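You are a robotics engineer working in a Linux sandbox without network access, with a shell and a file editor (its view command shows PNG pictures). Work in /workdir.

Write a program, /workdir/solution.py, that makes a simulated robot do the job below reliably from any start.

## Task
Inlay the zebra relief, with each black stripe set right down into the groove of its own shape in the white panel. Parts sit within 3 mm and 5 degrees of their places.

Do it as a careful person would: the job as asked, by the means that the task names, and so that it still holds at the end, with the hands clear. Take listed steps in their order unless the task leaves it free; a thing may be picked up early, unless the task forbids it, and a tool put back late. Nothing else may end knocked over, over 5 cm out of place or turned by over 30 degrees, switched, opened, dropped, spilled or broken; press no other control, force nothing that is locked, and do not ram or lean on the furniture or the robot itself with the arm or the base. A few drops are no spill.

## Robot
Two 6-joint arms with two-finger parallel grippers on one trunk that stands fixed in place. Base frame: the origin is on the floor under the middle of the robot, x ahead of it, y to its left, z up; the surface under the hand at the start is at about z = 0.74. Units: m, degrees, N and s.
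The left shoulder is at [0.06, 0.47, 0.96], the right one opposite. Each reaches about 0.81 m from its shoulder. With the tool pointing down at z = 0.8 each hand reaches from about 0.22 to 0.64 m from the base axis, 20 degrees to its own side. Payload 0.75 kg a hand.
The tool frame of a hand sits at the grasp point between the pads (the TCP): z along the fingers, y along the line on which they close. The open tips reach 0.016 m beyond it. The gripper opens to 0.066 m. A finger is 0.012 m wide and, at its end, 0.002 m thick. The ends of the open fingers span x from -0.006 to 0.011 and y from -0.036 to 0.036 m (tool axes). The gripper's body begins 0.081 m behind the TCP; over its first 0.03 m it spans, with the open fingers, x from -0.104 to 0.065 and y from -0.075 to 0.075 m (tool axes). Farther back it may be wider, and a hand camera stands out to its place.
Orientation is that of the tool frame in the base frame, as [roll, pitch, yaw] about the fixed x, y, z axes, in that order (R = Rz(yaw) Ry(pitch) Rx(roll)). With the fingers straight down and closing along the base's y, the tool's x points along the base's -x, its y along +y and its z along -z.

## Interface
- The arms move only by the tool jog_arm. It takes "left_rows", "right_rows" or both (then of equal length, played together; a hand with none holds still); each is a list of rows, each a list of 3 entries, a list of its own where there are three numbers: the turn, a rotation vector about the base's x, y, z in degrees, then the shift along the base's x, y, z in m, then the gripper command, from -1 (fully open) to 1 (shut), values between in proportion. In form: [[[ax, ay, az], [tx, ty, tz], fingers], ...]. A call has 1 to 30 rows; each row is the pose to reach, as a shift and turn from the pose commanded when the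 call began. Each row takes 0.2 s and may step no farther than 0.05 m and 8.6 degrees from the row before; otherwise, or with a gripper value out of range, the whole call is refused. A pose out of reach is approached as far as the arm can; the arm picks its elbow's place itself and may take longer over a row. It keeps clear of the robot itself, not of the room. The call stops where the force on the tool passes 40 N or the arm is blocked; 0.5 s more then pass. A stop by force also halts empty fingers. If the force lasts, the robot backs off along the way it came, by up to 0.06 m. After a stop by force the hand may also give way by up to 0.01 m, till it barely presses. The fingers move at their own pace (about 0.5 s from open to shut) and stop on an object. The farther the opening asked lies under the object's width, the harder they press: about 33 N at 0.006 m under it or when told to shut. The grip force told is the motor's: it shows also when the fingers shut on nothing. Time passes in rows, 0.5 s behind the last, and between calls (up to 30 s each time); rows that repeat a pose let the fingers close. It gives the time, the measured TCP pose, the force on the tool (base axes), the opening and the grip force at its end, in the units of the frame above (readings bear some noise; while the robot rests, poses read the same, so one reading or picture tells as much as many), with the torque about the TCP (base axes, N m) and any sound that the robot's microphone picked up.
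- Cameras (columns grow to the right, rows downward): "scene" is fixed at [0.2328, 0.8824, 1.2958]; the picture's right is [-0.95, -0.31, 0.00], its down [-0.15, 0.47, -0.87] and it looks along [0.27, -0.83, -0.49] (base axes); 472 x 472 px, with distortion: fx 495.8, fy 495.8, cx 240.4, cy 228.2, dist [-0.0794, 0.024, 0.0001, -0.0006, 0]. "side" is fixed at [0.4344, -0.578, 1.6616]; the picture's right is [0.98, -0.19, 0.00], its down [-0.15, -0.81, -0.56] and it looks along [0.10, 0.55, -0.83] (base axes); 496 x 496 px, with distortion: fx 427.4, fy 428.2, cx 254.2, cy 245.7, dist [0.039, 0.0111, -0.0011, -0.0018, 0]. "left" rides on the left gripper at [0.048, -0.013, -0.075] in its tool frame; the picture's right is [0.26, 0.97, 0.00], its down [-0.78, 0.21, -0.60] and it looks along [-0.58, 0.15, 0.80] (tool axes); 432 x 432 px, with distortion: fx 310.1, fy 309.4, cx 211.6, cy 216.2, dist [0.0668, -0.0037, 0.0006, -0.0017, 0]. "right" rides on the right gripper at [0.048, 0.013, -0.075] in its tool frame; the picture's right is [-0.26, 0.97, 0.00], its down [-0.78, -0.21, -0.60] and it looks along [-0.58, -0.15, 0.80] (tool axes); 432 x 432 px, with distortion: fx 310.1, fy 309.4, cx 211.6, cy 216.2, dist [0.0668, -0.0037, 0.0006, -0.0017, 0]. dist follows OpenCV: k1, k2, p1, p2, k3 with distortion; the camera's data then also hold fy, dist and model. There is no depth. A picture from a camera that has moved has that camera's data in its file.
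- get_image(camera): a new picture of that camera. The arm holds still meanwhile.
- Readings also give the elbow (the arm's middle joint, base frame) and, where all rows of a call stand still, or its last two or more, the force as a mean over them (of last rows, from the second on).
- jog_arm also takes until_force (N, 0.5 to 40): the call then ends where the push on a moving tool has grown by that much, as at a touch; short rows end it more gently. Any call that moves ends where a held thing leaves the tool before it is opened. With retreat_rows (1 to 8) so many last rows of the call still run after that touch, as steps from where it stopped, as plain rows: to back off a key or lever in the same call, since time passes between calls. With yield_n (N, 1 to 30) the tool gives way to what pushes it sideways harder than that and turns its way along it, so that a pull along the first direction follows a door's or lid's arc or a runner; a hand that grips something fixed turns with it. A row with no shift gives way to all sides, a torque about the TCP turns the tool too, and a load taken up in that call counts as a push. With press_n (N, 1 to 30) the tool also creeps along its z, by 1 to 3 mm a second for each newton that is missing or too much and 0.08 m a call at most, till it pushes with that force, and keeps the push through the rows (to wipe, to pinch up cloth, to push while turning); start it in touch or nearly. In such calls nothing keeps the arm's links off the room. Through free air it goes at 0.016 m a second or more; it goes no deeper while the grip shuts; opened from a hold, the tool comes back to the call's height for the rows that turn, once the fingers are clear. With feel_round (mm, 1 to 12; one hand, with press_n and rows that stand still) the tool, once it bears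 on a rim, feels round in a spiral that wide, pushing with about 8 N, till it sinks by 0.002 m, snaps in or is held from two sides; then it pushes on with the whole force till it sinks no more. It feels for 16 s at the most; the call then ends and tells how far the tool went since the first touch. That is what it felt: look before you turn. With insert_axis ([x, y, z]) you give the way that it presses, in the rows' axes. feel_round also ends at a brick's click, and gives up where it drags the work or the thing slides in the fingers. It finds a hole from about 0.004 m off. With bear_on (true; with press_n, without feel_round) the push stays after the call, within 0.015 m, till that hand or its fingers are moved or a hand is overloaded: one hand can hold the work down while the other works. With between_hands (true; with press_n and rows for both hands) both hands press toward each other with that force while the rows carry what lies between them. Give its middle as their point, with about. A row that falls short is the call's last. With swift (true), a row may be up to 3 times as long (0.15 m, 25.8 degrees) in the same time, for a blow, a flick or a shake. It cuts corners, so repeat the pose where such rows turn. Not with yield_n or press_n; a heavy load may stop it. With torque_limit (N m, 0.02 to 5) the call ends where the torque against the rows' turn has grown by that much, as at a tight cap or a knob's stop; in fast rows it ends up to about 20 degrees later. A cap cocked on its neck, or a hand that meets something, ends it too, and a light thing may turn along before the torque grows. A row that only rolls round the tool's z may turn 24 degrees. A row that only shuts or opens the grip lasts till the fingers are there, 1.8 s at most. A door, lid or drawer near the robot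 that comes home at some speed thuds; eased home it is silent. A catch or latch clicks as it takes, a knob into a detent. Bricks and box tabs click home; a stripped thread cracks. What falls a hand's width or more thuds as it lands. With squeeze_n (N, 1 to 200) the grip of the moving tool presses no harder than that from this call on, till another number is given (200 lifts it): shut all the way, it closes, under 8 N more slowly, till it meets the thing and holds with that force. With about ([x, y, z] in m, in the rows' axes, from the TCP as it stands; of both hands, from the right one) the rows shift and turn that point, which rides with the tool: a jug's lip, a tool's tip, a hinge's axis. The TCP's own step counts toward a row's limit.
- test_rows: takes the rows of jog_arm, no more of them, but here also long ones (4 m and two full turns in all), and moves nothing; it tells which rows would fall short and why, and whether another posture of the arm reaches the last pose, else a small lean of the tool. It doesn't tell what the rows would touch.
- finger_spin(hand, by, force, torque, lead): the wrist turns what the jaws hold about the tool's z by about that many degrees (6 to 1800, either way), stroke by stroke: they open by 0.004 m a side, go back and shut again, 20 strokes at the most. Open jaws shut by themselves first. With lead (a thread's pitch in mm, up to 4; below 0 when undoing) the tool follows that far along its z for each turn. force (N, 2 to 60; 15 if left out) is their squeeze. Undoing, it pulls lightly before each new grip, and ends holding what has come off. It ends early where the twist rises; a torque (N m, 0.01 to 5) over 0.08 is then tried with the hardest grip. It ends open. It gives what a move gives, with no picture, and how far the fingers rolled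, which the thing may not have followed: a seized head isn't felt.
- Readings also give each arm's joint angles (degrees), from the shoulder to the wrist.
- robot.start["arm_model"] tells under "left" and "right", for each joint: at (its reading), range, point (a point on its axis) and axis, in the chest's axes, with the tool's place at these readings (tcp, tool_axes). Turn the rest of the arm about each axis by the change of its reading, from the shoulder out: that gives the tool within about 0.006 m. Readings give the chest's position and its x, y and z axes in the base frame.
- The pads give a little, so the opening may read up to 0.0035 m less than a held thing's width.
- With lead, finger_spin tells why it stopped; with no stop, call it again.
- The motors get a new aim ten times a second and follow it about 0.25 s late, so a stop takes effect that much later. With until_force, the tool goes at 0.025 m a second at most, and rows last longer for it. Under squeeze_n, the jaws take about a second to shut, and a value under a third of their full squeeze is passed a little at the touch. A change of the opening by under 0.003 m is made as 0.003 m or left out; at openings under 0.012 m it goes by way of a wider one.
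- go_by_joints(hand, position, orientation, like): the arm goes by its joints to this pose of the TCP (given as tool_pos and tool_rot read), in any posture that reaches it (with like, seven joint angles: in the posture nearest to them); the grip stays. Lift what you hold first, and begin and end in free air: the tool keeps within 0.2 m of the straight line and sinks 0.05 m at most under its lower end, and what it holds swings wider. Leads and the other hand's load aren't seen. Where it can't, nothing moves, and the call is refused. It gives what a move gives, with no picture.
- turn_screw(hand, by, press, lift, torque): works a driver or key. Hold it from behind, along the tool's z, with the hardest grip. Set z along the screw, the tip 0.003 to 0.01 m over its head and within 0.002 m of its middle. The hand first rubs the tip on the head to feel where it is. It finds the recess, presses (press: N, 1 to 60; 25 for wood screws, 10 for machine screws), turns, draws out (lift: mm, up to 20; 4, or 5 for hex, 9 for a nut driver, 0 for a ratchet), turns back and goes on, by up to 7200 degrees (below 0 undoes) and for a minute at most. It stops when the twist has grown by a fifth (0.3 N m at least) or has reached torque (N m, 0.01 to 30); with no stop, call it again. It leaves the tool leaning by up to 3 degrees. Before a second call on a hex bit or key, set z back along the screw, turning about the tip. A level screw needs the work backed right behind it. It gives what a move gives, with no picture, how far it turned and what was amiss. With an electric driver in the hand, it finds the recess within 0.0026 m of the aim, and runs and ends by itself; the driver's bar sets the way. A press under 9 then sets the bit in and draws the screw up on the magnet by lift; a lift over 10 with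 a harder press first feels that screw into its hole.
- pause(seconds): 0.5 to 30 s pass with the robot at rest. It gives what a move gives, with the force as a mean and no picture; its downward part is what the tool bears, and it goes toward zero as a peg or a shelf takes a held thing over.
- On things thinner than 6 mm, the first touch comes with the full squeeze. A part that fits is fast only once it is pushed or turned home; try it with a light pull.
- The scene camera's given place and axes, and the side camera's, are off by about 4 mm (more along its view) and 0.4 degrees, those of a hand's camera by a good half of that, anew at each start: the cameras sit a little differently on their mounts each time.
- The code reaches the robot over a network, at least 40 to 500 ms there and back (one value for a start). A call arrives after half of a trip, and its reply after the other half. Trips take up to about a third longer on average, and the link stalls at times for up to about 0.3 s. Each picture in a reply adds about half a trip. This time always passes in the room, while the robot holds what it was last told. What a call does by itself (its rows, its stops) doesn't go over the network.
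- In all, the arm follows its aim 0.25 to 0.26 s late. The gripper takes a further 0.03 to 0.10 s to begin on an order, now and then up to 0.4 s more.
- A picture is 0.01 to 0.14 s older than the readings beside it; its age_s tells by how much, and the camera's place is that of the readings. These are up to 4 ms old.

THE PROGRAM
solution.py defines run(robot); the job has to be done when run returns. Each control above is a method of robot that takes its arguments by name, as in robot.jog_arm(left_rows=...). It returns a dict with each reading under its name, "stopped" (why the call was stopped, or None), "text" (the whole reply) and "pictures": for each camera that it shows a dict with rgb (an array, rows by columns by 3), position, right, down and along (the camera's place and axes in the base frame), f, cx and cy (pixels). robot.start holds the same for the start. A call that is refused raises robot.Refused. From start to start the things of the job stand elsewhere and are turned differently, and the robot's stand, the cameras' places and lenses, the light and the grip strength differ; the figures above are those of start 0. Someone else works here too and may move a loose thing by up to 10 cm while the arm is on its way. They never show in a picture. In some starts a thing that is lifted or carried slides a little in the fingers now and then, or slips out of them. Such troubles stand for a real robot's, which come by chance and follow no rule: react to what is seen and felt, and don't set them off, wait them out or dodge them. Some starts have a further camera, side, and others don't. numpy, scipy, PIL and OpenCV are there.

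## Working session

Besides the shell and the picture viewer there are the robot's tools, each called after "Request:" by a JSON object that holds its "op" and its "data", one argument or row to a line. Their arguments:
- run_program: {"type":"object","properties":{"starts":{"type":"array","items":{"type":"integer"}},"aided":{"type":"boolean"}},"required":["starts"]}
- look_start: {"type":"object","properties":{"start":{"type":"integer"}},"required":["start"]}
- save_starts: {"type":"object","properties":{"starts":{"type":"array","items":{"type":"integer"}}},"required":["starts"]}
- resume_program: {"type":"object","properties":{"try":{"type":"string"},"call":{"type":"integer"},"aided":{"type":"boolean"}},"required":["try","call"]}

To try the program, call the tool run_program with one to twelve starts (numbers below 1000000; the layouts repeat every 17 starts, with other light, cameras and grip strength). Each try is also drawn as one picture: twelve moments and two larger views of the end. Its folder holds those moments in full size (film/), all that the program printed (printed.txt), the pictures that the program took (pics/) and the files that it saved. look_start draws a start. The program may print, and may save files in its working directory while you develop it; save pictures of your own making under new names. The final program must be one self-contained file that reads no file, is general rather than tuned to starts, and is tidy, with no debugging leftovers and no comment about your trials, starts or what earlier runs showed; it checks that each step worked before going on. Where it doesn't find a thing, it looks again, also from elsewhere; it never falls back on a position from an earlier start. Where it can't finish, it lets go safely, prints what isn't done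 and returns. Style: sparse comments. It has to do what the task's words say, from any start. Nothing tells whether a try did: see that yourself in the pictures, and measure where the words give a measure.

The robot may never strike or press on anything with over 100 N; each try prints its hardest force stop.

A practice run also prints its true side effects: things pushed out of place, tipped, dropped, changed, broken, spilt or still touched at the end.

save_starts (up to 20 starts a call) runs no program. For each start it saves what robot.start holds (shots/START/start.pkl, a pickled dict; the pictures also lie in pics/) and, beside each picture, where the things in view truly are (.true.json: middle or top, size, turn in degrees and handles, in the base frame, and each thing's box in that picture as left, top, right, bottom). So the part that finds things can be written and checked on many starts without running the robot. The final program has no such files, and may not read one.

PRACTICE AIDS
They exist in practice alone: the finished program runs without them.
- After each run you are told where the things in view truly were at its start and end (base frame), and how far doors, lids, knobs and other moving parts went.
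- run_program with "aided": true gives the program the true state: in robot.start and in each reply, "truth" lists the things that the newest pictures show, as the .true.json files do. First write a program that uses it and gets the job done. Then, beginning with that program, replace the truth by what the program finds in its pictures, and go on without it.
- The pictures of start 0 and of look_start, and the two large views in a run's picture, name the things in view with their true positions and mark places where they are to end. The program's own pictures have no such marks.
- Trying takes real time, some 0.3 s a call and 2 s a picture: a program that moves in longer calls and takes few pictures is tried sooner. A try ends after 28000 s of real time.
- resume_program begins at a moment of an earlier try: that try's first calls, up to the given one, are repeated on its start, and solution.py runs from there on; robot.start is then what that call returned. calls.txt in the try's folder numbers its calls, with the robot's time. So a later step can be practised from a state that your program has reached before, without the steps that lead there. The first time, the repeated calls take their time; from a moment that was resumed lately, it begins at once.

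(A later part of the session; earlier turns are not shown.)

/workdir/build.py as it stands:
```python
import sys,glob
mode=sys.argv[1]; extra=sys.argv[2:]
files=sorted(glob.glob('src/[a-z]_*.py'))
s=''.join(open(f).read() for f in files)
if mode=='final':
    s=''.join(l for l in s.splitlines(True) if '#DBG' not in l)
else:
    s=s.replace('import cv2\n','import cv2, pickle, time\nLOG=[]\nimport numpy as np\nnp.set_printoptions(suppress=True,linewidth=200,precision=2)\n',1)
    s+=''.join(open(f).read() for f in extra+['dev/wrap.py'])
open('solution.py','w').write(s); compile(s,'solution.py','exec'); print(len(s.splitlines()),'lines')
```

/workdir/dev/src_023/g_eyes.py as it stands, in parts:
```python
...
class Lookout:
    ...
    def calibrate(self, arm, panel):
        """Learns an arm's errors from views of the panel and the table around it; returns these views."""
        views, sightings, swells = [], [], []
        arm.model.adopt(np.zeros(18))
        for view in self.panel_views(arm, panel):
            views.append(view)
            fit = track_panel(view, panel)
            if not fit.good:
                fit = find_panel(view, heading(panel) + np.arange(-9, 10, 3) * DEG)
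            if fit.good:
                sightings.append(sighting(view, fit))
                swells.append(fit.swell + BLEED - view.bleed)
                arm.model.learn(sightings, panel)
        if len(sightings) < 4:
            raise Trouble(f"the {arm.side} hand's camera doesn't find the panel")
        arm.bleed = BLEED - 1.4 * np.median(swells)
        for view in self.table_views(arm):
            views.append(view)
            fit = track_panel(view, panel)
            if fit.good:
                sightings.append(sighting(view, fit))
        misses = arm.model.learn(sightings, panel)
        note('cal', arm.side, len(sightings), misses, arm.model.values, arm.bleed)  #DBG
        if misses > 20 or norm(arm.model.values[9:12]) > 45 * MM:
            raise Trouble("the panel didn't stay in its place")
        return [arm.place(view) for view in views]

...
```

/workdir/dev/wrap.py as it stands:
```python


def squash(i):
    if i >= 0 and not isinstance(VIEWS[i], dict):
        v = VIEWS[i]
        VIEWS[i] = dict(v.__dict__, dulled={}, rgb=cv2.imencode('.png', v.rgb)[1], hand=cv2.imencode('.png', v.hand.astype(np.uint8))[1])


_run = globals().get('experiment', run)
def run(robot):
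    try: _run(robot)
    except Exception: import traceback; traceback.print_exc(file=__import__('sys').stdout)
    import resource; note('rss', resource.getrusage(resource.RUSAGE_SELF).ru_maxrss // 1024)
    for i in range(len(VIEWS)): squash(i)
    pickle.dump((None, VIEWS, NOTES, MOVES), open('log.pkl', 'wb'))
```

```bash
cd /workdir && sed -i 's/if misses > 20 or/if misses > 50 or/' src/g_eyes.py && python build.py final && grep -n "DBG\|note(\|pickle\|open(\|truth\|QUALITY\|VIEWS\|MOVES\|traceback" solution.py; awk 'length>120{print FILENAME": "FNR": "length}' solution.py; grep -n "#" solution.py; grep -n "print(" solution.py; md5sum solution.py
```

```text
1536 lines
22:# ---------------------------------------------------------------- geometry
100:# ---------------------------------------------------------------- the kit
102:# Centre lines of the grooves (x, y in mm from the middle of the panel's top), wide end first.
261:# ---------------------------------------------------------------- vision
263:BLEED = 0.2  # pixels by which blur lets the light eat into black edges, until it is measured
567:# ---------------------------------------------------------------- arms
844:# ---------------------------------------------------------------- planning
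1041:# ---------------------------------------------------------------- looking
1043:# Ways for the left arm to look, mirrored for the right one: distance, yaw, lean and tilt; x, y, distance, yaw, lean.
1254:# ---------------------------------------------------------------- working
1256:GROUPS = ({0, 1, 2, 3, 4}, {5, 6, 7, 8}, {9, 10, 11, 12})  # in the leaflet's order
462:    def footprint(self, index, pose, shape=None):
474:            self.black[cv2.dilate(self.footprint(index, pose), disc(1)) > 0] = -0.3
480:            inner = self.footprint(index, turn(2, yaw) @ posture, (size, size))
535:    cores = [cv2.erode(plan.footprint(index, pose), disc(1)).ravel() for index, _, pose in fits]
1389:            print(f"Setback: {trouble}.")
1523:            print(f"Setback: {trouble}.")
1533:            print("The panel isn't back in its place.")
1536:    print(f"Not inlaid: stripes {sorted(left_over)}." if left_over else "All the stripes are inlaid.")
aabbae4b5550db49c618427407e81fe5  solution.py
```

Request:
{"op": "run_program", "data": {
  "starts": [5100,5101,5102,5103,5104,5105,5106,5107,5108]
}}

```text
start 5100: the program ran to its end; ended at 982 s after 516 calls; force stops 0; side effects: none; picture: runs/025_start5100/film.png
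truly, at the start (base frame, m): zebra stripe middle [0.624, 0.298, 0.749], turned -145.0 degrees; zebra stripe middle [0.484, 0.285, 0.749], turned 12.0 degrees; zebra stripe middle [0.569, -0.213, 0.749], turned -11.0 degrees; zebra stripe middle [0.555, 0.407, 0.749], turned -41.0 degrees; zebra stripe middle [0.336, -0.221, 0.749], turned -133.0 degrees; zebra stripe middle [0.494, -0.322, 0.749], turned 113.0 degrees; zebra stripe middle [0.721, -0.372, 0.749], turned -32.0 degrees; zebra stripe middle [0.351, 0.18, 0.749], turned 79.0 degrees; zebra stripe middle [0.354, 0.364, 0.749], turned -129.0 degrees; zebra stripe middle [0.453, 0.421, 0.749], turned 96.0 degrees; zebra stripe middle [0.505, -0.177, 0.749], turned -65.0 degrees; zebra stripe middle [0.673, -0.16, 0.749], turned -84.0 degrees; zebra stripe middle [0.397, -0.375, 0.749], turned -165.0 degrees; grooved panel middle [0.542, 0.055, 0.751], turned -90.0 degrees
truly, at the end (base frame, m): zebra stripe middle [0.604, 0.179, 0.766], turned -89.0 degrees; zebra stripe middle [0.584, 0.159, 0.766], turned -89.0 degrees; zebra stripe middle [0.583, 0.107, 0.766], turned -89.0 degrees; zebra stripe middle [0.584, 0.045, 0.766], turned -89.0 degrees; zebra stripe middle [0.604, -0.015, 0.766], turned -90.0 degrees; zebra stripe middle [0.623, -0.026, 0.766], turned -88.0 degrees; zebra stripe middle [0.556, -0.051, 0.766], turned -89.0 degrees; zebra stripe middle [0.511, 0.159, 0.766], turned -89.0 degrees; zebra stripe middle [0.516, -0.003, 0.766], turned -89.0 degrees; zebra stripe middle [0.482, 0.141, 0.766], turned -89.0 degrees; zebra stripe middle [0.477, 0.029, 0.766], turned -89.0 degrees; zebra stripe middle [0.463, -0.048, 0.766], turned -89.0 degrees; zebra stripe middle [0.445,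 0.092, 0.766], turned -89.0 degrees; flower heart middle [0.362, -0.505, 0.747], turned -90.0 degrees; small petal ring middle [0.432, -0.5, 0.744], turned -90.0 degrees; flower heart middle [0.362, -0.585, 0.747], turned -90.0 degrees
All the stripes are inlaid.

start 5101: the program ran to its end; ended at 1408 s after 727 calls; force stops 0; side effects: none; picture: runs/025_start5101/film.png
truly, at the start (base frame, m): zebra stripe middle [0.487, 0.313, 0.749], turned 107.0 degrees; zebra stripe middle [0.386, 0.347, 0.749], turned 17.0 degrees; zebra stripe middle [0.468, -0.214, 0.749], turned -3.0 degrees; zebra stripe middle [0.465, 0.438, 0.749], turned -37.0 degrees; zebra stripe middle [0.272, -0.106, 0.749], turned 99.0 degrees; zebra stripe middle [0.423, -0.284, 0.749], turned 89.0 degrees; zebra stripe middle [0.559, -0.36, 0.749], turned 160.0 degrees; zebra stripe middle [0.259, 0.305, 0.749], turned 97.0 degrees; zebra stripe middle [0.281, 0.45, 0.749], turned 99.0 degrees; zebra stripe middle [0.347, 0.466, 0.749], turned 84.0 degrees; zebra stripe middle [0.385, -0.114, 0.749], turned -79.0 degrees; zebra stripe middle [0.521, -0.103, 0.749], turned -51.0 degrees; zebra stripe middle [0.34, -0.247, 0.749], turned 63.0 degrees; grooved panel middle [0.442, 0.105, 0.751], turned -90.0 degrees; zebra leaflet middle [0.689, 0.151, 0.873], turned -87.0 degrees
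truly, at the end (base frame, m): zebra stripe middle [0.512, 0.227, 0.766], turned -90.0 degrees; zebra stripe middle [0.491, 0.208, 0.766], turned -89.0 degrees; zebra stripe middle [0.489, 0.157, 0.766], turned -90.0 degrees; zebra stripe middle [0.49, 0.095, 0.766], turned -90.0 degrees; zebra stripe middle [0.507, 0.033, 0.766], turned -89.0 degrees; zebra stripe middle [0.527, 0.023, 0.766], turned -89.0 degrees; zebra stripe middle [0.46, -0.002, 0.766], turned -90.0 degrees; zebra stripe middle [0.418, 0.209, 0.766], turned -91.0 degrees; zebra stripe middle [0.422, 0.047, 0.766], turned -90.0 degrees; zebra stripe middle [0.389, 0.193, 0.766], turned -90.0 degrees; zebra stripe middle [0.382, 0.08, 0.766], turned -90.0 degrees; zebra stripe middle [0.366, 0.004, 0.766], turned -90.0 degrees; zebra stripe middle [0.351, 0.143, 0.766], turned -90.0 degrees; small petal ring middle [0.332, -0.45, 0.744], turned -90.0 degrees; flower heart middle [0.262, -0.455, 0.747], turned -90.0 degrees; flower heart middle [0.262, -0.535, 0.747], turned -90.0 degrees
Setback: stripe 4 doesn't sit in its groove.
Setback: stripe 10 doesn't go into its groove.
Setback: stripe 10 doesn't go into its groove.
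Setback: stripe 10 doesn't go into its groove.
All the stripes are inlaid.

start 5102: the program ran to its end; ended at 1022 s after 651 calls; force stops 0; side effects: none; picture: runs/025_start5102/film.png
truly, at the start (base frame, m): zebra stripe middle [0.643, 0.275, 0.749], turned -25.0 degrees; zebra stripe middle [0.496, 0.299, 0.749], turned -4.0 degrees; zebra stripe middle [0.572, -0.237, 0.749], turned -3.0 degrees; zebra stripe middle [0.604, 0.379, 0.749], turned -13.0 degrees; zebra stripe middle [0.348, -0.218, 0.749], turned 103.0 degrees; zebra stripe middle [0.498, -0.256, 0.749], turned 72.0 degrees; zebra stripe middle [0.648, -0.291, 0.749], turned -97.0 degrees; zebra stripe middle [0.384, 0.238, 0.749], turned 95.0 degrees; zebra stripe middle [0.349, 0.368, 0.749], turned 93.0 degrees; zebra stripe middle [0.459, 0.428, 0.749], turned -77.0 degrees; zebra stripe middle [0.468, -0.17, 0.749], turned 159.0 degrees; zebra stripe middle [0.639, -0.175, 0.749], turned 29.0 degrees; zebra stripe middle [0.44, -0.373, 0.749], turned -86.0 degrees; grooved panel middle [0.542, 0.055, 0.751], turned -90.0 degrees
truly, at the end (base frame, m): zebra stripe middle [0.598, 0.177, 0.766], turned -88.0 degrees; zebra stripe middle [0.579, 0.157, 0.766], turned -87.0 degrees; zebra stripe middle [0.578, 0.105, 0.766], turned -88.0 degrees; zebra stripe middle [0.583, 0.044, 0.766], turned -88.0 degrees; zebra stripe middle [0.602, -0.016, 0.766], turned -88.0 degrees; zebra stripe middle [0.623, -0.025, 0.766], turned -88.0 degrees; zebra stripe middle [0.556, -0.053, 0.766], turned -88.0 degrees; zebra stripe middle [0.506, 0.155, 0.766], turned -88.0 degrees; zebra stripe middle [0.515, -0.007, 0.766], turned -88.0 degrees; zebra stripe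 middle [0.478, 0.137, 0.766], turned -88.0 degrees; zebra stripe middle [0.475, 0.024, 0.766], turned -88.0 degrees; zebra stripe middle [0.463, -0.052, 0.766], turned -88.0 degrees; zebra stripe middle [0.442, 0.087, 0.766], turned -87.0 degrees; flower heart middle [0.362, -0.505, 0.747], turned -90.0 degrees; small petal ring middle [0.432, -0.5, 0.744], turned -90.0 degrees; flower heart middle [0.362, -0.585, 0.747], turned -90.0 degrees
Setback: stripe 0 doesn't go into its groove.
Setback: stripe 11 doesn't go into its groove.
All the stripes are inlaid.

start 5103: the program ran to its end; ended at 813 s after 502 calls; force stops 0; side effects: none; picture: runs/025_start5103/film.png
truly, at the start (base frame, m): zebra stripe middle [0.533, 0.255, 0.749], turned -103.0 degrees; zebra stripe middle [0.436, 0.297, 0.749], turned 17.0 degrees; zebra stripe middle [0.523, -0.242, 0.749], turned -8.0 degrees; zebra stripe middle [0.536, 0.354, 0.749], turned -42.0 degrees; zebra stripe middle [0.313, -0.197, 0.749], turned 92.0 degrees; zebra stripe middle [0.426, -0.344, 0.749], turned 86.0 degrees; zebra stripe middle [0.595, -0.197, 0.749], turned -68.0 degrees; zebra stripe middle [0.379, 0.322, 0.749], turned 74.0 degrees; zebra stripe middle [0.29, 0.286, 0.749], turned 77.0 degrees; zebra stripe middle [0.394, 0.441, 0.749], turned 86.0 degrees; zebra stripe middle [0.436, -0.191, 0.749], turned -82.0 degrees; zebra stripe middle [0.685, -0.163, 0.749], turned 24.0 degrees; zebra stripe middle [0.377, -0.196, 0.749], turned 85.0 degrees; grooved panel middle [0.492, 0.055, 0.751], turned -90.0 degrees
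truly, at the end (base frame, m): zebra stripe middle [0.553, 0.175, 0.766], turned -90.0 degrees; zebra stripe middle [0.532, 0.156, 0.766], turned -90.0 degrees; zebra stripe middle [0.53, 0.104, 0.766], turned -91.0 degrees; zebra stripe middle [0.531, 0.042, 0.766], turned -90.0 degrees; zebra stripe middle [0.548, -0.019, 0.766], turned -90.0 degrees; zebra stripe middle [0.569, -0.029, 0.766], turned -90.0 degrees; zebra stripe middle [0.501, -0.054, 0.766], turned -91.0 degrees; zebra stripe middle [0.459, 0.157, 0.766], turned -90.0 degrees; zebra stripe middle [0.462, -0.006, 0.766], turned -91.0 degrees; zebra stripe middle [0.43, 0.14, 0.766], turned -90.0 degrees; zebra stripe middle [0.423, 0.027, 0.766], turned -90.0 degrees; zebra stripe middle [0.407, -0.049, 0.766], turned -91.0 degrees; zebra stripe middle [0.393, 0.09, 0.766], turned -90.0 degrees; flower heart middle [0.312, -0.505, 0.747], turned -90.0 degrees; small petal ring middle [0.382, -0.5, 0.744], turned -90.0 degrees; flower heart middle [0.312, -0.585, 0.747], turned -90.0 degrees
All the stripes are inlaid.

start 5104: the program ran to its end; ended at 974 s after 535 calls; force stops 0; side effects: none; picture: runs/025_start5104/film.png
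truly, at the start (base frame, m): zebra stripe middle [0.478, 0.367, 0.749], turned 19.0 degrees; zebra stripe middle [0.397, 0.339, 0.749], turned 23.0 degrees; zebra stripe middle [0.449, -0.197, 0.749], turned -3.0 degrees; zebra stripe middle [0.578, 0.397, 0.749], turned 7.0 degrees; zebra stripe middle [0.261, -0.052, 0.749], turned -97.0 degrees; zebra stripe middle [0.461, -0.297, 0.749], turned 84.0 degrees; zebra stripe middle [0.532, -0.194, 0.749], turned -108.0 degrees; zebra stripe middle [0.329, 0.371, 0.749], turned 100.0 degrees; zebra stripe middle [0.214, 0.372, 0.749], turned -72.0 degrees; zebra stripe middle [0.296, 0.459, 0.749], turned -87.0 degrees; zebra stripe middle [0.389, -0.148, 0.749], turned -93.0 degrees; zebra stripe middle [0.532, -0.11, 0.749], turned 48.0 degrees; zebra stripe middle [0.326, -0.221, 0.749], turned 109.0 degrees; grooved panel middle [0.442, 0.105, 0.751], turned -90.0 degrees; zebra leaflet middle [0.701, 0.086, 0.873], turned -90.0 degrees
truly, at the end (base frame, m): zebra stripe middle [0.509, 0.229, 0.766], turned -89.0 degrees; zebra stripe middle [0.488, 0.21, 0.766], turned -90.0 degrees; zebra stripe middle [0.487, 0.158, 0.766], turned -90.0 degrees; zebra stripe middle [0.488, 0.096, 0.766], turned -89.0 degrees; zebra stripe middle [0.508, 0.035, 0.766], turned -90.0 degrees; zebra stripe middle [0.527, 0.025, 0.766], turned -90.0 degrees; zebra stripe middle [0.459, 0.0, 0.766], turned -90.0 degrees; zebra stripe middle [0.416, 0.21, 0.766], turned -90.0 degrees; zebra stripe middle [0.421, 0.047, 0.766], turned -89.0 degrees; zebra stripe middle [0.387, 0.192, 0.766], turned -89.0 degrees; zebra stripe middle [0.381, 0.08, 0.766], turned -89.0 degrees; zebra stripe middle [0.366, 0.003, 0.766],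 turned -90.0 degrees; zebra stripe middle [0.351, 0.143, 0.766], turned -90.0 degrees; flower heart middle [0.262, -0.455, 0.747], turned -90.0 degrees; small petal ring middle [0.332, -0.45, 0.744], turned -90.0 degrees; flower heart middle [0.262, -0.535, 0.747], turned -90.0 degrees
Setback: the fingers didn't get hold of stripe 2.
All the stripes are inlaid.

start 5105: the program ran to its end; ended at 1114 s after 622 calls; force stops 0; side effects: none; picture: runs/025_start5105/film.png
truly, at the start (base frame, m): zebra stripe middle [0.613, 0.261, 0.749], turned 9.0 degrees; zebra stripe middle [0.486, 0.297, 0.749], turned 17.0 degrees; zebra stripe middle [0.548, -0.221, 0.749], turned -10.0 degrees; zebra stripe middle [0.542, 0.425, 0.749], turned -133.0 degrees; zebra stripe middle [0.361, -0.24, 0.749], turned -125.0 degrees; zebra stripe middle [0.445, -0.387, 0.749], turned -134.0 degrees; zebra stripe middle [0.629, -0.318, 0.749], turned 72.0 degrees; zebra stripe middle [0.442, 0.299, 0.749], turned 77.0 degrees; zebra stripe middle [0.347, 0.33, 0.749], turned -50.0 degrees; zebra stripe middle [0.445, 0.401, 0.749], turned 85.0 degrees; zebra stripe middle [0.366, -0.09, 0.749], turned -96.0 degrees; zebra stripe middle [0.644, -0.199, 0.749], turned -132.0 degrees; zebra stripe middle [0.462, -0.244, 0.749], turned 92.0 degrees; grooved panel middle [0.542, 0.055, 0.751], turned -90.0 degrees
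truly, at the end (base frame, m): zebra stripe middle [0.594, 0.178, 0.766], turned -87.0 degrees; zebra stripe middle [0.574, 0.159, 0.766], turned -86.0 degrees; zebra stripe middle [0.577, 0.106, 0.766], turned -86.0 degrees; zebra stripe middle [0.582, 0.045, 0.766], turned -86.0 degrees; zebra stripe middle [0.603, -0.015, 0.766], turned -86.0 degrees; zebra stripe middle [0.624, -0.024, 0.766], turned -86.0 degrees; zebra stripe middle [0.558, -0.053, 0.766], turned -87.0 degrees; zebra stripe middle [0.502, 0.155, 0.766], turned -87.0 degrees; zebra stripe middle [0.516, -0.008, 0.766], turned -87.0 degrees; zebra stripe middle [0.474, 0.135, 0.766], turned -86.0 degrees; zebra stripe middle [0.475, 0.023, 0.766], turned -86.0 degrees; zebra stripe middle [0.465, -0.054, 0.766], turned -86.0 degrees; zebra stripe middle [0.44, 0.083, 0.766], turned -86.0 degrees; flower heart middle [0.362, -0.505, 0.747], turned -90.0 degrees; small petal ring middle [0.432, -0.5, 0.744], turned -90.0 degrees; flower heart middle [0.362, -0.585, 0.747], turned -90.0 degrees
Setback: the fingers didn't get hold of stripe 12.
Setback: stripe 11 doesn't go into its groove.
All the stripes are inlaid.

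start 5106: the program ran to its end; ended at 1146 s after 578 calls; force stops 0; side effects: none; picture: runs/025_start5106/film.png
truly, at the start (base frame, m): zebra stripe middle [0.6, 0.266, 0.749], turned 147.0 degrees; zebra stripe middle [0.52, 0.346, 0.749], turned -2.0 degrees; zebra stripe middle [0.611, -0.244, 0.749], turned -168.0 degrees; zebra stripe middle [0.661, 0.365, 0.749], turned 79.0 degrees; zebra stripe middle [0.372, -0.2, 0.749], turned 1.0 degrees; zebra stripe middle [0.527, -0.262, 0.749], turned 87.0 degrees; zebra stripe middle [0.697, -0.392, 0.749], turned -39.0 degrees; zebra stripe middle [0.394, 0.256, 0.749], turned 90.0 degrees; zebra stripe middle [0.335, 0.389, 0.749], turned 106.0 degrees; zebra stripe middle [0.423, 0.398, 0.749], turned 103.0 degrees; zebra stripe middle [0.367, -0.049, 0.749], turned -90.0 degrees; zebra stripe middle [0.635, -0.144, 0.749], turned -18.0 degrees; zebra stripe middle [0.339, -0.346, 0.749], turned -80.0 degrees; grooved panel middle [0.542, 0.055, 0.751], turned -90.0 degrees
truly, at the end (base frame, m): zebra stripe middle [0.597, 0.179, 0.766], turned -88.0 degrees; zebra stripe middle [0.578, 0.159, 0.766], turned -88.0 degrees; zebra stripe middle [0.578, 0.107, 0.766], turned -89.0 degrees; zebra stripe middle [0.58, 0.046, 0.766], turned -88.0 degrees; zebra stripe middle [0.6, -0.014, 0.766], turned -88.0 degrees; zebra stripe middle [0.621, -0.024, 0.766], turned -88.0 degrees; zebra stripe middle [0.553, -0.051, 0.766], turned -88.0 degrees; zebra stripe middle [0.505, 0.158, 0.766], turned -87.0 degrees; zebra stripe middle [0.513, -0.005, 0.766], turned -88.0 degrees; zebra stripe middle [0.476, 0.139, 0.766], turned -87.0 degrees; zebra stripe middle [0.474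, 0.027, 0.766], turned -88.0 degrees; zebra stripe middle [0.461, -0.05, 0.766], turned -88.0 degrees; zebra stripe middle [0.441, 0.089, 0.766], turned -88.0 degrees; flower heart middle [0.362, -0.505, 0.747], turned -90.0 degrees; small petal ring middle [0.432, -0.5, 0.744], turned -90.0 degrees; flower heart middle [0.362, -0.585, 0.747], turned -90.0 degrees
Setback: the left arm was stopped: stopped in row 5 (left hand): the held thing left the tool; the commanded pose is now the measured one.
Setback: stripe 4 doesn't sit in its groove.
Setback: the fingers didn't get hold of stripe 12.
Setback: the right arm was stopped: stopped in row 9 (right hand): the held thing left the tool; the commanded pose is now the measured one.
All the stripes are inlaid.

start 5107: the program ran to its end; ended at 1054 s after 590 calls; force stops 0; side effects: none; picture: runs/025_start5107/film.png
truly, at the start (base frame, m): zebra stripe middle [0.592, 0.24, 0.749], turned 80.0 degrees; zebra stripe middle [0.489, 0.29, 0.749], turned 14.0 degrees; zebra stripe middle [0.645, -0.242, 0.749], turned -24.0 degrees; zebra stripe middle [0.653, 0.335, 0.749], turned -10.0 degrees; zebra stripe middle [0.362, -0.181, 0.749], turned -95.0 degrees; zebra stripe middle [0.51, -0.33, 0.749], turned 98.0 degrees; zebra stripe middle [0.571, -0.366, 0.749], turned 92.0 degrees; zebra stripe middle [0.43, 0.32, 0.749], turned 81.0 degrees; zebra stripe middle [0.362, 0.319, 0.749], turned -98.0 degrees; zebra stripe middle [0.516, 0.405, 0.749], turned -124.0 degrees; zebra stripe middle [0.508, -0.2, 0.749], turned -94.0 degrees; zebra stripe middle [0.607, -0.142, 0.749], turned 6.0 degrees; zebra stripe middle [0.459, -0.233, 0.749], turned 88.0 degrees; grooved panel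 middle [0.542, 0.055, 0.751], turned -90.0 degrees
truly, at the end (base frame, m): zebra stripe middle [0.599, 0.181, 0.766], turned -88.0 degrees; zebra stripe middle [0.579, 0.161, 0.766], turned -88.0 degrees; zebra stripe middle [0.579, 0.11, 0.766], turned -88.0 degrees; zebra stripe middle [0.583, 0.047, 0.766], turned -88.0 degrees; zebra stripe middle [0.604, -0.013, 0.766], turned -88.0 degrees; zebra stripe middle [0.624, -0.022, 0.766], turned -87.0 degrees; zebra stripe middle [0.556, -0.049, 0.766], turned -87.0 degrees; zebra stripe middle [0.507, 0.159, 0.766], turned -88.0 degrees; zebra stripe middle [0.516, -0.002, 0.766], turned -88.0 degrees; zebra stripe middle [0.479, 0.141, 0.766], turned -88.0 degrees; zebra stripe middle [0.476, 0.029, 0.766], turned -88.0 degrees; zebra stripe middle [0.464, -0.049, 0.766], turned -87.0 degrees; zebra stripe middle [0.443, 0.09, 0.766], turned -88.0 degrees; flower heart middle [0.362, -0.505, 0.747], turned -90.0 degrees; small petal ring middle [0.432, -0.5, 0.744], turned -90.0 degrees; flower heart middle [0.362, -0.585, 0.747], turned -90.0 degrees
Setback: stripe 1 isn't where it was.
Setback: stripe 8 doesn't sit in its groove.
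All the stripes are inlaid.

start 5108: the program ran to its end; ended at 884 s after 514 calls; force stops 0; side effects: none; picture: runs/025_start5108/film.png
truly, at the start (base frame, m): zebra stripe middle [0.575, 0.26, 0.749], turned 141.0 degrees; zebra stripe middle [0.446, 0.295, 0.749], turned 11.0 degrees; zebra stripe middle [0.499, -0.195, 0.749], turned 6.0 degrees; zebra stripe middle [0.565, 0.386, 0.749], turned -35.0 degrees; zebra stripe middle [0.321, -0.235, 0.749], turned 94.0 degrees; zebra stripe middle [0.355, -0.41, 0.749], turned 114.0 degrees; zebra stripe middle [0.664, -0.387, 0.749], turned -60.0 degrees; zebra stripe middle [0.326, 0.241, 0.749], turned 54.0 degrees; zebra stripe middle [0.313, 0.36, 0.749], turned -117.0 degrees; zebra stripe middle [0.432, 0.426, 0.749], turned 102.0 degrees; zebra stripe middle [0.438, -0.227, 0.749], turned -97.0 degrees; zebra stripe middle [0.613, -0.2, 0.749], turned -112.0 degrees; zebra stripe middle [0.389, -0.24, 0.749], turned 96.0 degrees; grooved panel middle [0.492, 0.055, 0.751], turned -90.0 degrees; zebra leaflet middle [0.733, 0.089, 0.873], turned -89.0 degrees
truly, at the end (base frame, m): zebra stripe middle [0.554, 0.177, 0.766], turned -90.0 degrees; zebra stripe middle [0.534, 0.158, 0.766], turned -91.0 degrees; zebra stripe middle [0.533, 0.106, 0.766], turned -90.0 degrees; zebra stripe middle [0.534, 0.043, 0.766], turned -90.0 degrees; zebra stripe middle [0.552, -0.017, 0.766], turned -90.0 degrees; zebra stripe middle [0.572, -0.027, 0.766], turned -89.0 degrees; zebra stripe middle [0.503, -0.052, 0.766], turned -90.0 degrees; zebra stripe middle [0.462, 0.158, 0.766], turned -90.0 degrees; zebra stripe middle [0.466, -0.005, 0.766], turned -90.0 degrees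; zebra stripe middle [0.432, 0.141, 0.766], turned -90.0 degrees; zebra stripe middle [0.427, 0.029, 0.766], turned -90.0 degrees; zebra stripe middle [0.41, -0.048, 0.766], turned -90.0 degrees; zebra stripe middle [0.396, 0.092, 0.766], turned -90.0 degrees; flower heart middle [0.312, -0.505, 0.747], turned -90.0 degrees; small petal ring middle [0.382, -0.5, 0.744], turned -90.0 degrees; flower heart middle [0.312, -0.585, 0.747], turned -90.0 degrees
Setback: stripe 6 doesn't sit in its groove.
All the stripes are inlaid.
```

Request:
{"op": "run_program", "data": {
  "starts": [5109,5110,5111,5112,5113,5114,5115,5116]
}}

```text
start 5109: the program ran to its end; ended at 1575 s after 752 calls; force stops 1, the hardest at 40 N; side effects: none; picture: runs/026_start5109/film.png
truly, at the start (base frame, m): zebra stripe middle [0.566, 0.297, 0.749], turned -18.0 degrees; zebra stripe middle [0.487, 0.285, 0.749], turned 19.0 degrees; zebra stripe middle [0.565, -0.164, 0.749], turned 3.0 degrees; zebra stripe middle [0.679, 0.352, 0.749], turned -46.0 degrees; zebra stripe middle [0.392, -0.216, 0.749], turned 164.0 degrees; zebra stripe middle [0.521, -0.324, 0.749], turned 71.0 degrees; zebra stripe middle [0.648, -0.285, 0.749], turned 37.0 degrees; zebra stripe middle [0.389, 0.233, 0.749], turned -102.0 degrees; zebra stripe middle [0.333, 0.357, 0.749], turned -77.0 degrees; zebra stripe middle [0.411, 0.403, 0.749], turned 107.0 degrees; zebra stripe middle [0.52, -0.175, 0.749], turned -82.0 degrees; zebra stripe middle [0.634, -0.156, 0.749], turned -177.0 degrees; zebra stripe middle [0.405, -0.412, 0.749], turned 173.0 degrees; grooved panel middle [0.542, 0.055, 0.751], turned -90.0 degrees
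truly, at the end (base frame, m): zebra stripe middle [0.6, 0.174, 0.766], turned -90.0 degrees; zebra stripe middle [0.58, 0.154, 0.766], turned -89.0 degrees; zebra stripe middle [0.58, 0.102, 0.766], turned -88.0 degrees; zebra stripe middle [0.583, 0.04, 0.766], turned -89.0 degrees; zebra stripe middle [0.602, -0.02, 0.766], turned -89.0 degrees; zebra stripe middle [0.623, -0.03, 0.766], turned -89.0 degrees; zebra stripe middle [0.554, -0.056, 0.766], turned -89.0 degrees; zebra stripe middle [0.508, 0.153, 0.766], turned -88.0 degrees; zebra stripe middle [0.515, -0.01, 0.766], turned -89.0 degrees; zebra stripe middle [0.479, 0.135, 0.766], turned -89.0 degrees; zebra stripe middle [0.475, 0.023, 0.766], turned -89.0 degrees; zebra stripe middle [0.462, -0.055, 0.766], turned -89.0 degrees; zebra stripe middle [0.444, 0.085, 0.766], turned -89.0 degrees; flower heart middle [0.362, -0.505, 0.747], turned -90.0 degrees; small petal ring middle [0.432, -0.5, 0.744], turned -90.0 degrees; flower heart middle [0.362, -0.585, 0.747], turned -90.0 degrees
Setback: stripe 4 doesn't sit in its groove.
Setback: stripe 3 doesn't go into its groove.
Setback: the left arm was stopped: stopped in row 29 (left hand): the force on the tool passed its limit at 40 N (the readings are from after the stop); the commanded pose is now the measured one.
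Setback: stripe 7 doesn't sit in its groove.
All the stripes are inlaid.

start 5110: the program ran to its end; ended at 1148 s after 685 calls; force stops 0; side effects: none; picture: runs/026_start5110/film.png
truly, at the start (base frame, m): zebra stripe middle [0.586, 0.232, 0.749], turned -94.0 degrees; zebra stripe middle [0.527, 0.349, 0.749], turned 12.0 degrees; zebra stripe middle [0.554, -0.246, 0.749], turned -16.0 degrees; zebra stripe middle [0.632, 0.317, 0.749], turned -14.0 degrees; zebra stripe middle [0.377, -0.229, 0.749], turned 77.0 degrees; zebra stripe middle [0.63, -0.274, 0.749], turned 174.0 degrees; zebra stripe middle [0.534, -0.381, 0.749], turned -58.0 degrees; zebra stripe middle [0.439, 0.276, 0.749], turned 73.0 degrees; zebra stripe middle [0.355, 0.355, 0.749], turned 62.0 degrees; zebra stripe middle [0.45, 0.419, 0.749], turned 90.0 degrees; zebra stripe middle [0.497, -0.162, 0.749], turned -82.0 degrees; zebra stripe middle [0.634, -0.182, 0.749], turned 116.0 degrees; zebra stripe middle [0.456, -0.289, 0.749], turned 83.0 degrees; grooved panel middle [0.542, 0.055, 0.751], turned -90.0 degrees
truly, at the end (base frame, m): zebra stripe middle [0.604, 0.178, 0.766], turned -90.0 degrees; zebra stripe middle [0.583, 0.159, 0.766], turned -90.0 degrees; zebra stripe middle [0.582, 0.106, 0.766], turned -89.0 degrees; zebra stripe middle [0.583, 0.045, 0.766], turned -89.0 degrees; zebra stripe middle [0.602, -0.016, 0.766], turned -89.0 degrees; zebra stripe middle [0.623, -0.026, 0.766], turned -90.0 degrees; zebra stripe middle [0.555, -0.051, 0.766], turned -89.0 degrees; zebra stripe middle [0.511, 0.159, 0.766], turned -88.0 degrees; zebra stripe middle [0.516, -0.004, 0.766], turned -89.0 degrees; zebra stripe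 middle [0.481, 0.141, 0.766], turned -89.0 degrees; zebra stripe middle [0.476, 0.029, 0.766], turned -89.0 degrees; zebra stripe middle [0.461, -0.048, 0.766], turned -89.0 degrees; zebra stripe middle [0.445, 0.091, 0.766], turned -89.0 degrees; flower heart middle [0.362, -0.505, 0.747], turned -90.0 degrees; small petal ring middle [0.432, -0.5, 0.744], turned -90.0 degrees; flower heart middle [0.362, -0.585, 0.747], turned -90.0 degrees
Setback: stripe 6 doesn't sit in its groove.
Setback: stripe 8 doesn't go into its groove.
Setback: the right arm was stopped: stopped in row 7 (right hand): the held thing left the tool; the commanded pose is now the measured one.
All the stripes are inlaid.

start 5111: the program ran to its end; ended at 1459 s after 843 calls; force stops 0; side effects: none; picture: runs/026_start5111/film.png
truly, at the start (base frame, m): zebra stripe middle [0.572, 0.331, 0.749], turned 76.0 degrees; zebra stripe middle [0.436, 0.347, 0.749], turned 17.0 degrees; zebra stripe middle [0.509, -0.209, 0.749], turned -18.0 degrees; zebra stripe middle [0.519, 0.432, 0.749], turned -55.0 degrees; zebra stripe middle [0.295, -0.127, 0.749], turned 126.0 degrees; zebra stripe middle [0.465, -0.339, 0.749], turned 84.0 degrees; zebra stripe middle [0.579, -0.347, 0.749], turned -90.0 degrees; zebra stripe middle [0.385, 0.36, 0.749], turned 71.0 degrees; zebra stripe middle [0.304, 0.339, 0.749], turned -98.0 degrees; zebra stripe middle [0.373, 0.492, 0.749], turned 86.0 degrees; zebra stripe middle [0.393, -0.122, 0.749], turned -81.0 degrees; zebra stripe middle [0.572, -0.15, 0.749], turned -120.0 degrees; zebra stripe middle [0.388, -0.269, 0.749], turned 94.0 degrees; grooved panel middle [0.492, 0.105, 0.751], turned -90.0 degrees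; zebra leaflet middle [0.74, 0.135, 0.873], turned -89.0 degrees
truly, at the end (base frame, m): zebra stripe middle [0.557, 0.226, 0.766], turned -89.0 degrees; zebra stripe middle [0.537, 0.207, 0.766], turned -90.0 degrees; zebra stripe middle [0.536, 0.154, 0.766], turned -89.0 degrees; zebra stripe middle [0.538, 0.093, 0.766], turned -90.0 degrees; zebra stripe middle [0.556, 0.033, 0.766], turned -89.0 degrees; zebra stripe middle [0.576, 0.021, 0.766], turned -89.0 degrees; zebra stripe middle [0.509, -0.003, 0.766], turned -90.0 degrees; zebra stripe middle [0.464, 0.207, 0.766], turned -90.0 degrees; zebra stripe middle [0.47, 0.044, 0.766], turned -89.0 degrees; zebra stripe middle [0.435, 0.19, 0.766], turned -89.0 degrees; zebra stripe middle [0.431, 0.076, 0.766], turned -89.0 degrees; zebra stripe middle [0.416, -0.001, 0.766], turned -89.0 degrees; zebra stripe middle [0.399, 0.139, 0.766], turned -89.0 degrees; flower heart middle [0.312, -0.455, 0.747], turned -90.0 degrees; small petal ring middle [0.382, -0.45, 0.744], turned -90.0 degrees; flower heart middle [0.312, -0.535, 0.747], turned -90.0 degrees
Setback: stripe 3 isn't where it was.
Setback: the right arm was stopped: stopped in row 5 (right hand): the held thing left the tool; the commanded pose is now the measured one.
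Setback: stripe 4 doesn't go into its groove.
Setback: stripe 8 doesn't sit in its groove.
Setback: stripe 8 doesn't sit in its groove.
Setback: stripe 8 doesn't sit in its groove.
Setback: stripe 8 doesn't go into its groove.
Setback: the left arm was stopped: stopped in row 5 (left hand): the held thing left the tool; the commanded pose is now the measured one.
All the stripes are inlaid.

start 5112: the program ran to its end; ended at 998 s after 609 calls; force stops 0; side effects: none; picture: runs/026_start5112/film.png
truly, at the start (base frame, m): zebra stripe middle [0.602, 0.317, 0.749], turned 36.0 degrees; zebra stripe middle [0.484, 0.332, 0.749], turned 14.0 degrees; zebra stripe middle [0.564, -0.172, 0.749], turned -3.0 degrees; zebra stripe middle [0.648, 0.449, 0.749], turned -139.0 degrees; zebra stripe middle [0.371, -0.168, 0.749], turned -99.0 degrees; zebra stripe middle [0.664, -0.208, 0.749], turned -152.0 degrees; zebra stripe middle [0.59, -0.322, 0.749], turned -89.0 degrees; zebra stripe middle [0.425, 0.303, 0.749], turned 106.0 degrees; zebra stripe middle [0.374, 0.421, 0.749], turned 95.0 degrees; zebra stripe middle [0.507, 0.465, 0.749], turned 77.0 degrees; zebra stripe middle [0.511, -0.123, 0.749], turned -79.0 degrees; zebra stripe middle [0.634, -0.106, 0.749], turned 45.0 degrees; zebra stripe middle [0.358, -0.307, 0.749], turned -106.0 degrees; grooved panel middle [0.542, 0.105, 0.751], turned -90.0 degrees
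truly, at the end (base frame, m): zebra stripe middle [0.606, 0.23, 0.766], turned -89.0 degrees; zebra stripe middle [0.585, 0.211, 0.766], turned -90.0 degrees; zebra stripe middle [0.584, 0.159, 0.766], turned -90.0 degrees; zebra stripe middle [0.585, 0.097, 0.766], turned -90.0 degrees; zebra stripe middle [0.604, 0.037, 0.766], turned -90.0 degrees; zebra stripe middle [0.624, 0.026, 0.766], turned -90.0 degrees; zebra stripe middle [0.556, 0.001, 0.766], turned -90.0 degrees; zebra stripe middle [0.513, 0.211, 0.766], turned -89.0 degrees; zebra stripe middle [0.517, 0.049, 0.766], turned -90.0 degrees; zebra stripe middle [0.484, 0.193, 0.766], turned -89.0 degrees; zebra stripe middle [0.478, 0.081, 0.766], turned -89.0 degrees; zebra stripe middle [0.464, 0.005, 0.766], turned -90.0 degrees; zebra stripe middle [0.447, 0.143, 0.766], turned -90.0 degrees; flower heart middle [0.362, -0.455, 0.747], turned -90.0 degrees; flower heart middle [0.362, -0.535, 0.747], turned -90.0 degrees; small petal ring middle [0.432, -0.45, 0.744], turned -90.0 degrees
Setback: the left arm was stopped: stopped in row 10 (left hand): the held thing left the tool; the commanded pose is now the measured one.
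All the stripes are inlaid.

start 5113: the program ran to its end; ended at 975 s after 578 calls; force stops 0; side effects: none; picture: runs/026_start5113/film.png
truly, at the start (base frame, m): zebra stripe middle [0.545, 0.295, 0.749], turned 136.0 degrees; zebra stripe middle [0.473, 0.292, 0.749], turned 7.0 degrees; zebra stripe middle [0.492, -0.205, 0.749], turned 7.0 degrees; zebra stripe middle [0.526, 0.425, 0.749], turned 74.0 degrees; zebra stripe middle [0.305, -0.14, 0.749], turned 71.0 degrees; zebra stripe middle [0.501, -0.412, 0.749], turned -40.0 degrees; zebra stripe middle [0.617, -0.337, 0.749], turned -171.0 degrees; zebra stripe middle [0.334, 0.214, 0.749], turned 73.0 degrees; zebra stripe middle [0.321, 0.396, 0.749], turned 76.0 degrees; zebra stripe middle [0.413, 0.44, 0.749], turned 103.0 degrees; zebra stripe middle [0.421, -0.156, 0.749], turned 126.0 degrees; zebra stripe middle [0.573, -0.205, 0.749], turned 32.0 degrees; zebra stripe middle [0.414, -0.265, 0.749], turned 125.0 degrees; grooved panel middle [0.492, 0.055, 0.751], turned -90.0 degrees; zebra leaflet middle [0.72, 0.099, 0.873], turned -90.0 degrees
truly, at the end (base frame, m): zebra stripe middle [0.552, 0.18, 0.766], turned -89.0 degrees; zebra stripe middle [0.532, 0.16, 0.766], turned -88.0 degrees; zebra stripe middle [0.532, 0.108, 0.766], turned -89.0 degrees; zebra stripe middle [0.533, 0.047, 0.766], turned -88.0 degrees; zebra stripe middle [0.553, -0.013, 0.766], turned -89.0 degrees; zebra stripe middle [0.573, -0.024, 0.766], turned -89.0 degrees; zebra stripe middle [0.506, -0.05, 0.766], turned -90.0 degrees; zebra stripe middle [0.459, 0.16, 0.766], turned -89.0 degrees; zebra stripe middle [0.466, -0.002, 0.766], turned -89.0 degrees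; zebra stripe middle [0.431, 0.142, 0.766], turned -89.0 degrees; zebra stripe middle [0.427, 0.03, 0.766], turned -89.0 degrees; zebra stripe middle [0.413, -0.047, 0.766], turned -88.0 degrees; zebra stripe middle [0.395, 0.091, 0.766], turned -89.0 degrees; flower heart middle [0.312, -0.505, 0.747], turned -90.0 degrees; small petal ring middle [0.382, -0.5, 0.744], turned -90.0 degrees; flower heart middle [0.312, -0.585, 0.747], turned -90.0 degrees
Setback: stripe 7 doesn't sit in its groove.
All the stripes are inlaid.

start 5114: the program ran to its end; ended at 1233 s after 719 calls; force stops 0; side effects: none; picture: runs/026_start5114/film.png
truly, at the start (base frame, m): zebra stripe middle [0.69, 0.28, 0.749], turned -106.0 degrees; zebra stripe middle [0.511, 0.313, 0.749], turned -5.0 degrees; zebra stripe middle [0.639, -0.252, 0.749], turned -6.0 degrees; zebra stripe middle [0.668, 0.39, 0.749], turned 5.0 degrees; zebra stripe middle [0.371, -0.27, 0.749], turned 64.0 degrees; zebra stripe middle [0.544, -0.261, 0.749], turned -75.0 degrees; zebra stripe middle [0.612, -0.374, 0.749], turned -104.0 degrees; zebra stripe middle [0.445, 0.271, 0.749], turned 99.0 degrees; zebra stripe middle [0.384, 0.354, 0.749], turned 90.0 degrees; zebra stripe middle [0.443, 0.405, 0.749], turned 89.0 degrees; zebra stripe middle [0.386, -0.12, 0.749], turned -68.0 degrees; zebra stripe middle [0.632, -0.147, 0.749], turned -13.0 degrees; zebra stripe middle [0.454, -0.279, 0.749], turned 86.0 degrees; grooved panel middle [0.542, 0.055, 0.751], turned -90.0 degrees
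truly, at the end (base frame, m): zebra stripe middle [0.607, 0.173, 0.766], turned -90.0 degrees; zebra stripe middle [0.585, 0.154, 0.766], turned -90.0 degrees; zebra stripe middle [0.584, 0.102, 0.766], turned -90.0 degrees; zebra stripe middle [0.587, 0.04, 0.766], turned -90.0 degrees; zebra stripe middle [0.604, -0.021, 0.766], turned -90.0 degrees; zebra stripe middle [0.624, -0.032, 0.766], turned -89.0 degrees; zebra stripe middle [0.556, -0.056, 0.766], turned -90.0 degrees; zebra stripe middle [0.513, 0.154, 0.766], turned -90.0 degrees; zebra stripe middle [0.519, -0.008, 0.766], turned -90.0 degrees; zebra stripe middle [0.484, 0.137, 0.766], turned -90.0 degrees; zebra stripe middle [0.479, 0.024, 0.766], turned -90.0 degrees; zebra stripe middle [0.464, -0.053, 0.766], turned -90.0 degrees; zebra stripe middle [0.448, 0.087, 0.766], turned -90.0 degrees; flower heart middle [0.362, -0.505, 0.747], turned -90.0 degrees; small petal ring middle [0.432, -0.5, 0.744], turned -90.0 degrees; flower heart middle [0.362, -0.585, 0.747], turned -90.0 degrees
Setback: stripe 1 isn't where it was.
Setback: stripe 7 doesn't sit in its groove.
Setback: stripe 8 doesn't sit in its groove.
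All the stripes are inlaid.

start 5115: the program ran to its end; ended at 1007 s after 613 calls; force stops 0; side effects: none; picture: runs/026_start5115/film.png
truly, at the start (base frame, m): zebra stripe middle [0.579, 0.317, 0.749], turned 14.0 degrees; zebra stripe middle [0.448, 0.346, 0.749], turned 2.0 degrees; zebra stripe middle [0.503, -0.164, 0.749], turned -3.0 degrees; zebra stripe middle [0.555, 0.417, 0.749], turned -72.0 degrees; zebra stripe middle [0.374, -0.136, 0.749], turned 86.0 degrees; zebra stripe middle [0.47, -0.311, 0.749], turned -153.0 degrees; zebra stripe middle [0.682, -0.181, 0.749], turned 143.0 degrees; zebra stripe middle [0.302, 0.247, 0.749], turned -154.0 degrees; zebra stripe middle [0.336, 0.481, 0.749], turned -95.0 degrees; zebra stripe middle [0.429, 0.454, 0.749], turned 100.0 degrees; zebra stripe middle [0.452, -0.121, 0.749], turned -84.0 degrees; zebra stripe middle [0.554, -0.13, 0.749], turned -107.0 degrees; zebra stripe middle [0.349, -0.266, 0.749], turned 3.0 degrees; grooved panel middle [0.492, 0.105, 0.751], turned -90.0 degrees; zebra leaflet middle [0.728, 0.102, 0.873], turned -91.0 degrees
truly, at the end (base frame, m): zebra stripe middle [0.555, 0.233, 0.766], turned -89.0 degrees; zebra stripe middle [0.535, 0.213, 0.766], turned -90.0 degrees; zebra stripe middle [0.534, 0.162, 0.766], turned -90.0 degrees; zebra stripe middle [0.536, 0.099, 0.766], turned -89.0 degrees; zebra stripe middle [0.554, 0.039, 0.766], turned -90.0 degrees; zebra stripe middle [0.575, 0.029, 0.766], turned -89.0 degrees; zebra stripe middle [0.506, 0.003, 0.766], turned -90.0 degrees; zebra stripe middle [0.462, 0.214, 0.766], turned -89.0 degrees; zebra stripe middle [0.468, 0.051, 0.766], turned -90.0 degrees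; zebra stripe middle [0.433, 0.196, 0.766], turned -89.0 degrees; zebra stripe middle [0.428, 0.083, 0.766], turned -89.0 degrees; zebra stripe middle [0.414, 0.007, 0.766], turned -90.0 degrees; zebra stripe middle [0.397, 0.146, 0.766], turned -90.0 degrees; flower heart middle [0.312, -0.455, 0.747], turned -90.0 degrees; small petal ring middle [0.382, -0.45, 0.744], turned -90.0 degrees; flower heart middle [0.312, -0.535, 0.747], turned -90.0 degrees
Setback: stripe 6 doesn't go into its groove.
All the stripes are inlaid.

start 5116: the program ran to its end; ended at 1003 s after 543 calls; force stops 0; side effects: none; picture: runs/026_start5116/film.png
truly, at the start (base frame, m): zebra stripe middle [0.651, 0.27, 0.749], turned -5.0 degrees; zebra stripe middle [0.491, 0.279, 0.749], turned 17.0 degrees; zebra stripe middle [0.647, -0.254, 0.749], turned 14.0 degrees; zebra stripe middle [0.677, 0.413, 0.749], turned -42.0 degrees; zebra stripe middle [0.357, -0.236, 0.749], turned -131.0 degrees; zebra stripe middle [0.51, -0.166, 0.749], turned 121.0 degrees; zebra stripe middle [0.596, -0.369, 0.749], turned 141.0 degrees; zebra stripe middle [0.439, 0.275, 0.749], turned 78.0 degrees; zebra stripe middle [0.369, 0.339, 0.749], turned 70.0 degrees; zebra stripe middle [0.558, 0.402, 0.749], turned 65.0 degrees; zebra stripe middle [0.376, -0.064, 0.749], turned -66.0 degrees; zebra stripe middle [0.67, -0.164, 0.749], turned 0.0 degrees; zebra stripe middle [0.455, -0.288, 0.749], turned 94.0 degrees; grooved panel middle [0.542, 0.055, 0.751], turned -90.0 degrees
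truly, at the end (base frame, m): zebra stripe middle [0.596, 0.18, 0.766], turned -88.0 degrees; zebra stripe middle [0.577, 0.16, 0.766], turned -87.0 degrees; zebra stripe middle [0.578, 0.108, 0.766], turned -87.0 degrees; zebra stripe middle [0.582, 0.046, 0.766], turned -87.0 degrees; zebra stripe middle [0.602, -0.014, 0.766], turned -88.0 degrees; zebra stripe middle [0.623, -0.023, 0.766], turned -87.0 degrees; zebra stripe middle [0.555, -0.05, 0.766], turned -87.0 degrees; zebra stripe middle [0.504, 0.158, 0.766], turned -87.0 degrees; zebra stripe middle [0.515, -0.004, 0.766], turned -88.0 degrees; zebra stripe middle [0.475, 0.138, 0.766], turned -87.0 degrees; zebra stripe middle [0.475, 0.026, 0.766], turned -87.0 degrees; zebra stripe middle [0.462, -0.051, 0.766], turned -87.0 degrees; zebra stripe middle [0.441, 0.087, 0.766], turned -87.0 degrees; flower heart middle [0.362, -0.505, 0.747], turned -90.0 degrees; small petal ring middle [0.432, -0.5, 0.744], turned -90.0 degrees; flower heart middle [0.362, -0.585, 0.747], turned -90.0 degrees
Setback: stripe 0 doesn't sit in its groove.
Setback: stripe 9 isn't where it was.
All the stripes are inlaid.
```

```bash
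cd /workdir; cp solution.py dev/solution_final_026.py; cat runs/026_start5109/printed.txt | cut -c1-160; ls runs/026_start5109 runs/026_start5109/film; ls runs/026_start5109/pics | wc -l; grep -n -i "stop\|force" runs/026_start5109/calls.txt | head; awk 'NR>1{d=$2-p; if(d>5.5) print $0, d} {p=$2}' runs/026_start5109/calls.txt | head -40
```

```text
Setback: stripe 4 doesn't sit in its groove.
Setback: stripe 3 doesn't go into its groove.
Setback: the left arm was stopped: stopped in row 29 (left hand): the force on the tool passed its limit at 40 N (the readings are from after the stop); the com
Setback: stripe 7 doesn't sit in its groove.
All the stripes are inlaid.
runs/026_start5109:
calls.txt
film
film.png
pics
printed.txt
solution.py

runs/026_start5109/film:
00_0s.png
01_47s.png
02_88s.png
03_174s.png
04_248s.png
05_392s.png
06_542s.png
07_789s.png
08_922s.png
09_1138s.png
10_1330s.png
11_1575s.png
266
52 133.7 s jog_arm 26.7
60 153.3 s jog_arm 5.6
64 165.3 s jog_arm 5.7
66 172.1 s jog_arm 6.3
70 183.0 s jog_arm 5.8
125 298.0 s jog_arm 5.9
183 412.7 s jog_arm 7
188 431.5 s jog_arm 7.1
311 656.7 s jog_arm 7.1
324 685.6 s jog_arm 6.4
354 748.2 s jog_arm 6.9
451 946.2 s jog_arm 7
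459 964.2 s jog_arm 7
484 1013.9 s jog_arm 7.2
487 1024.9 s jog_arm 7.4
530 1106.8 s jog_arm 6.3
540 1132.2 s jog_arm 6.6
565 1179.2 s jog_arm 6.2
567 1187.4 s jog_arm 7.6
579 1217.5 s jog_arm 7
589 1238.8 s jog_arm 7.3
605 1269.1 s jog_arm 6.2
635 1330.3 s jog_arm 7.3
644 1352.4 s jog_arm 7
676 1414.5 s jog_arm 5.7
726 1512.0 s jog_arm 7.3
741 1547.3 s jog_arm 5.8
747 1562.9 s jog_arm 5.9
```

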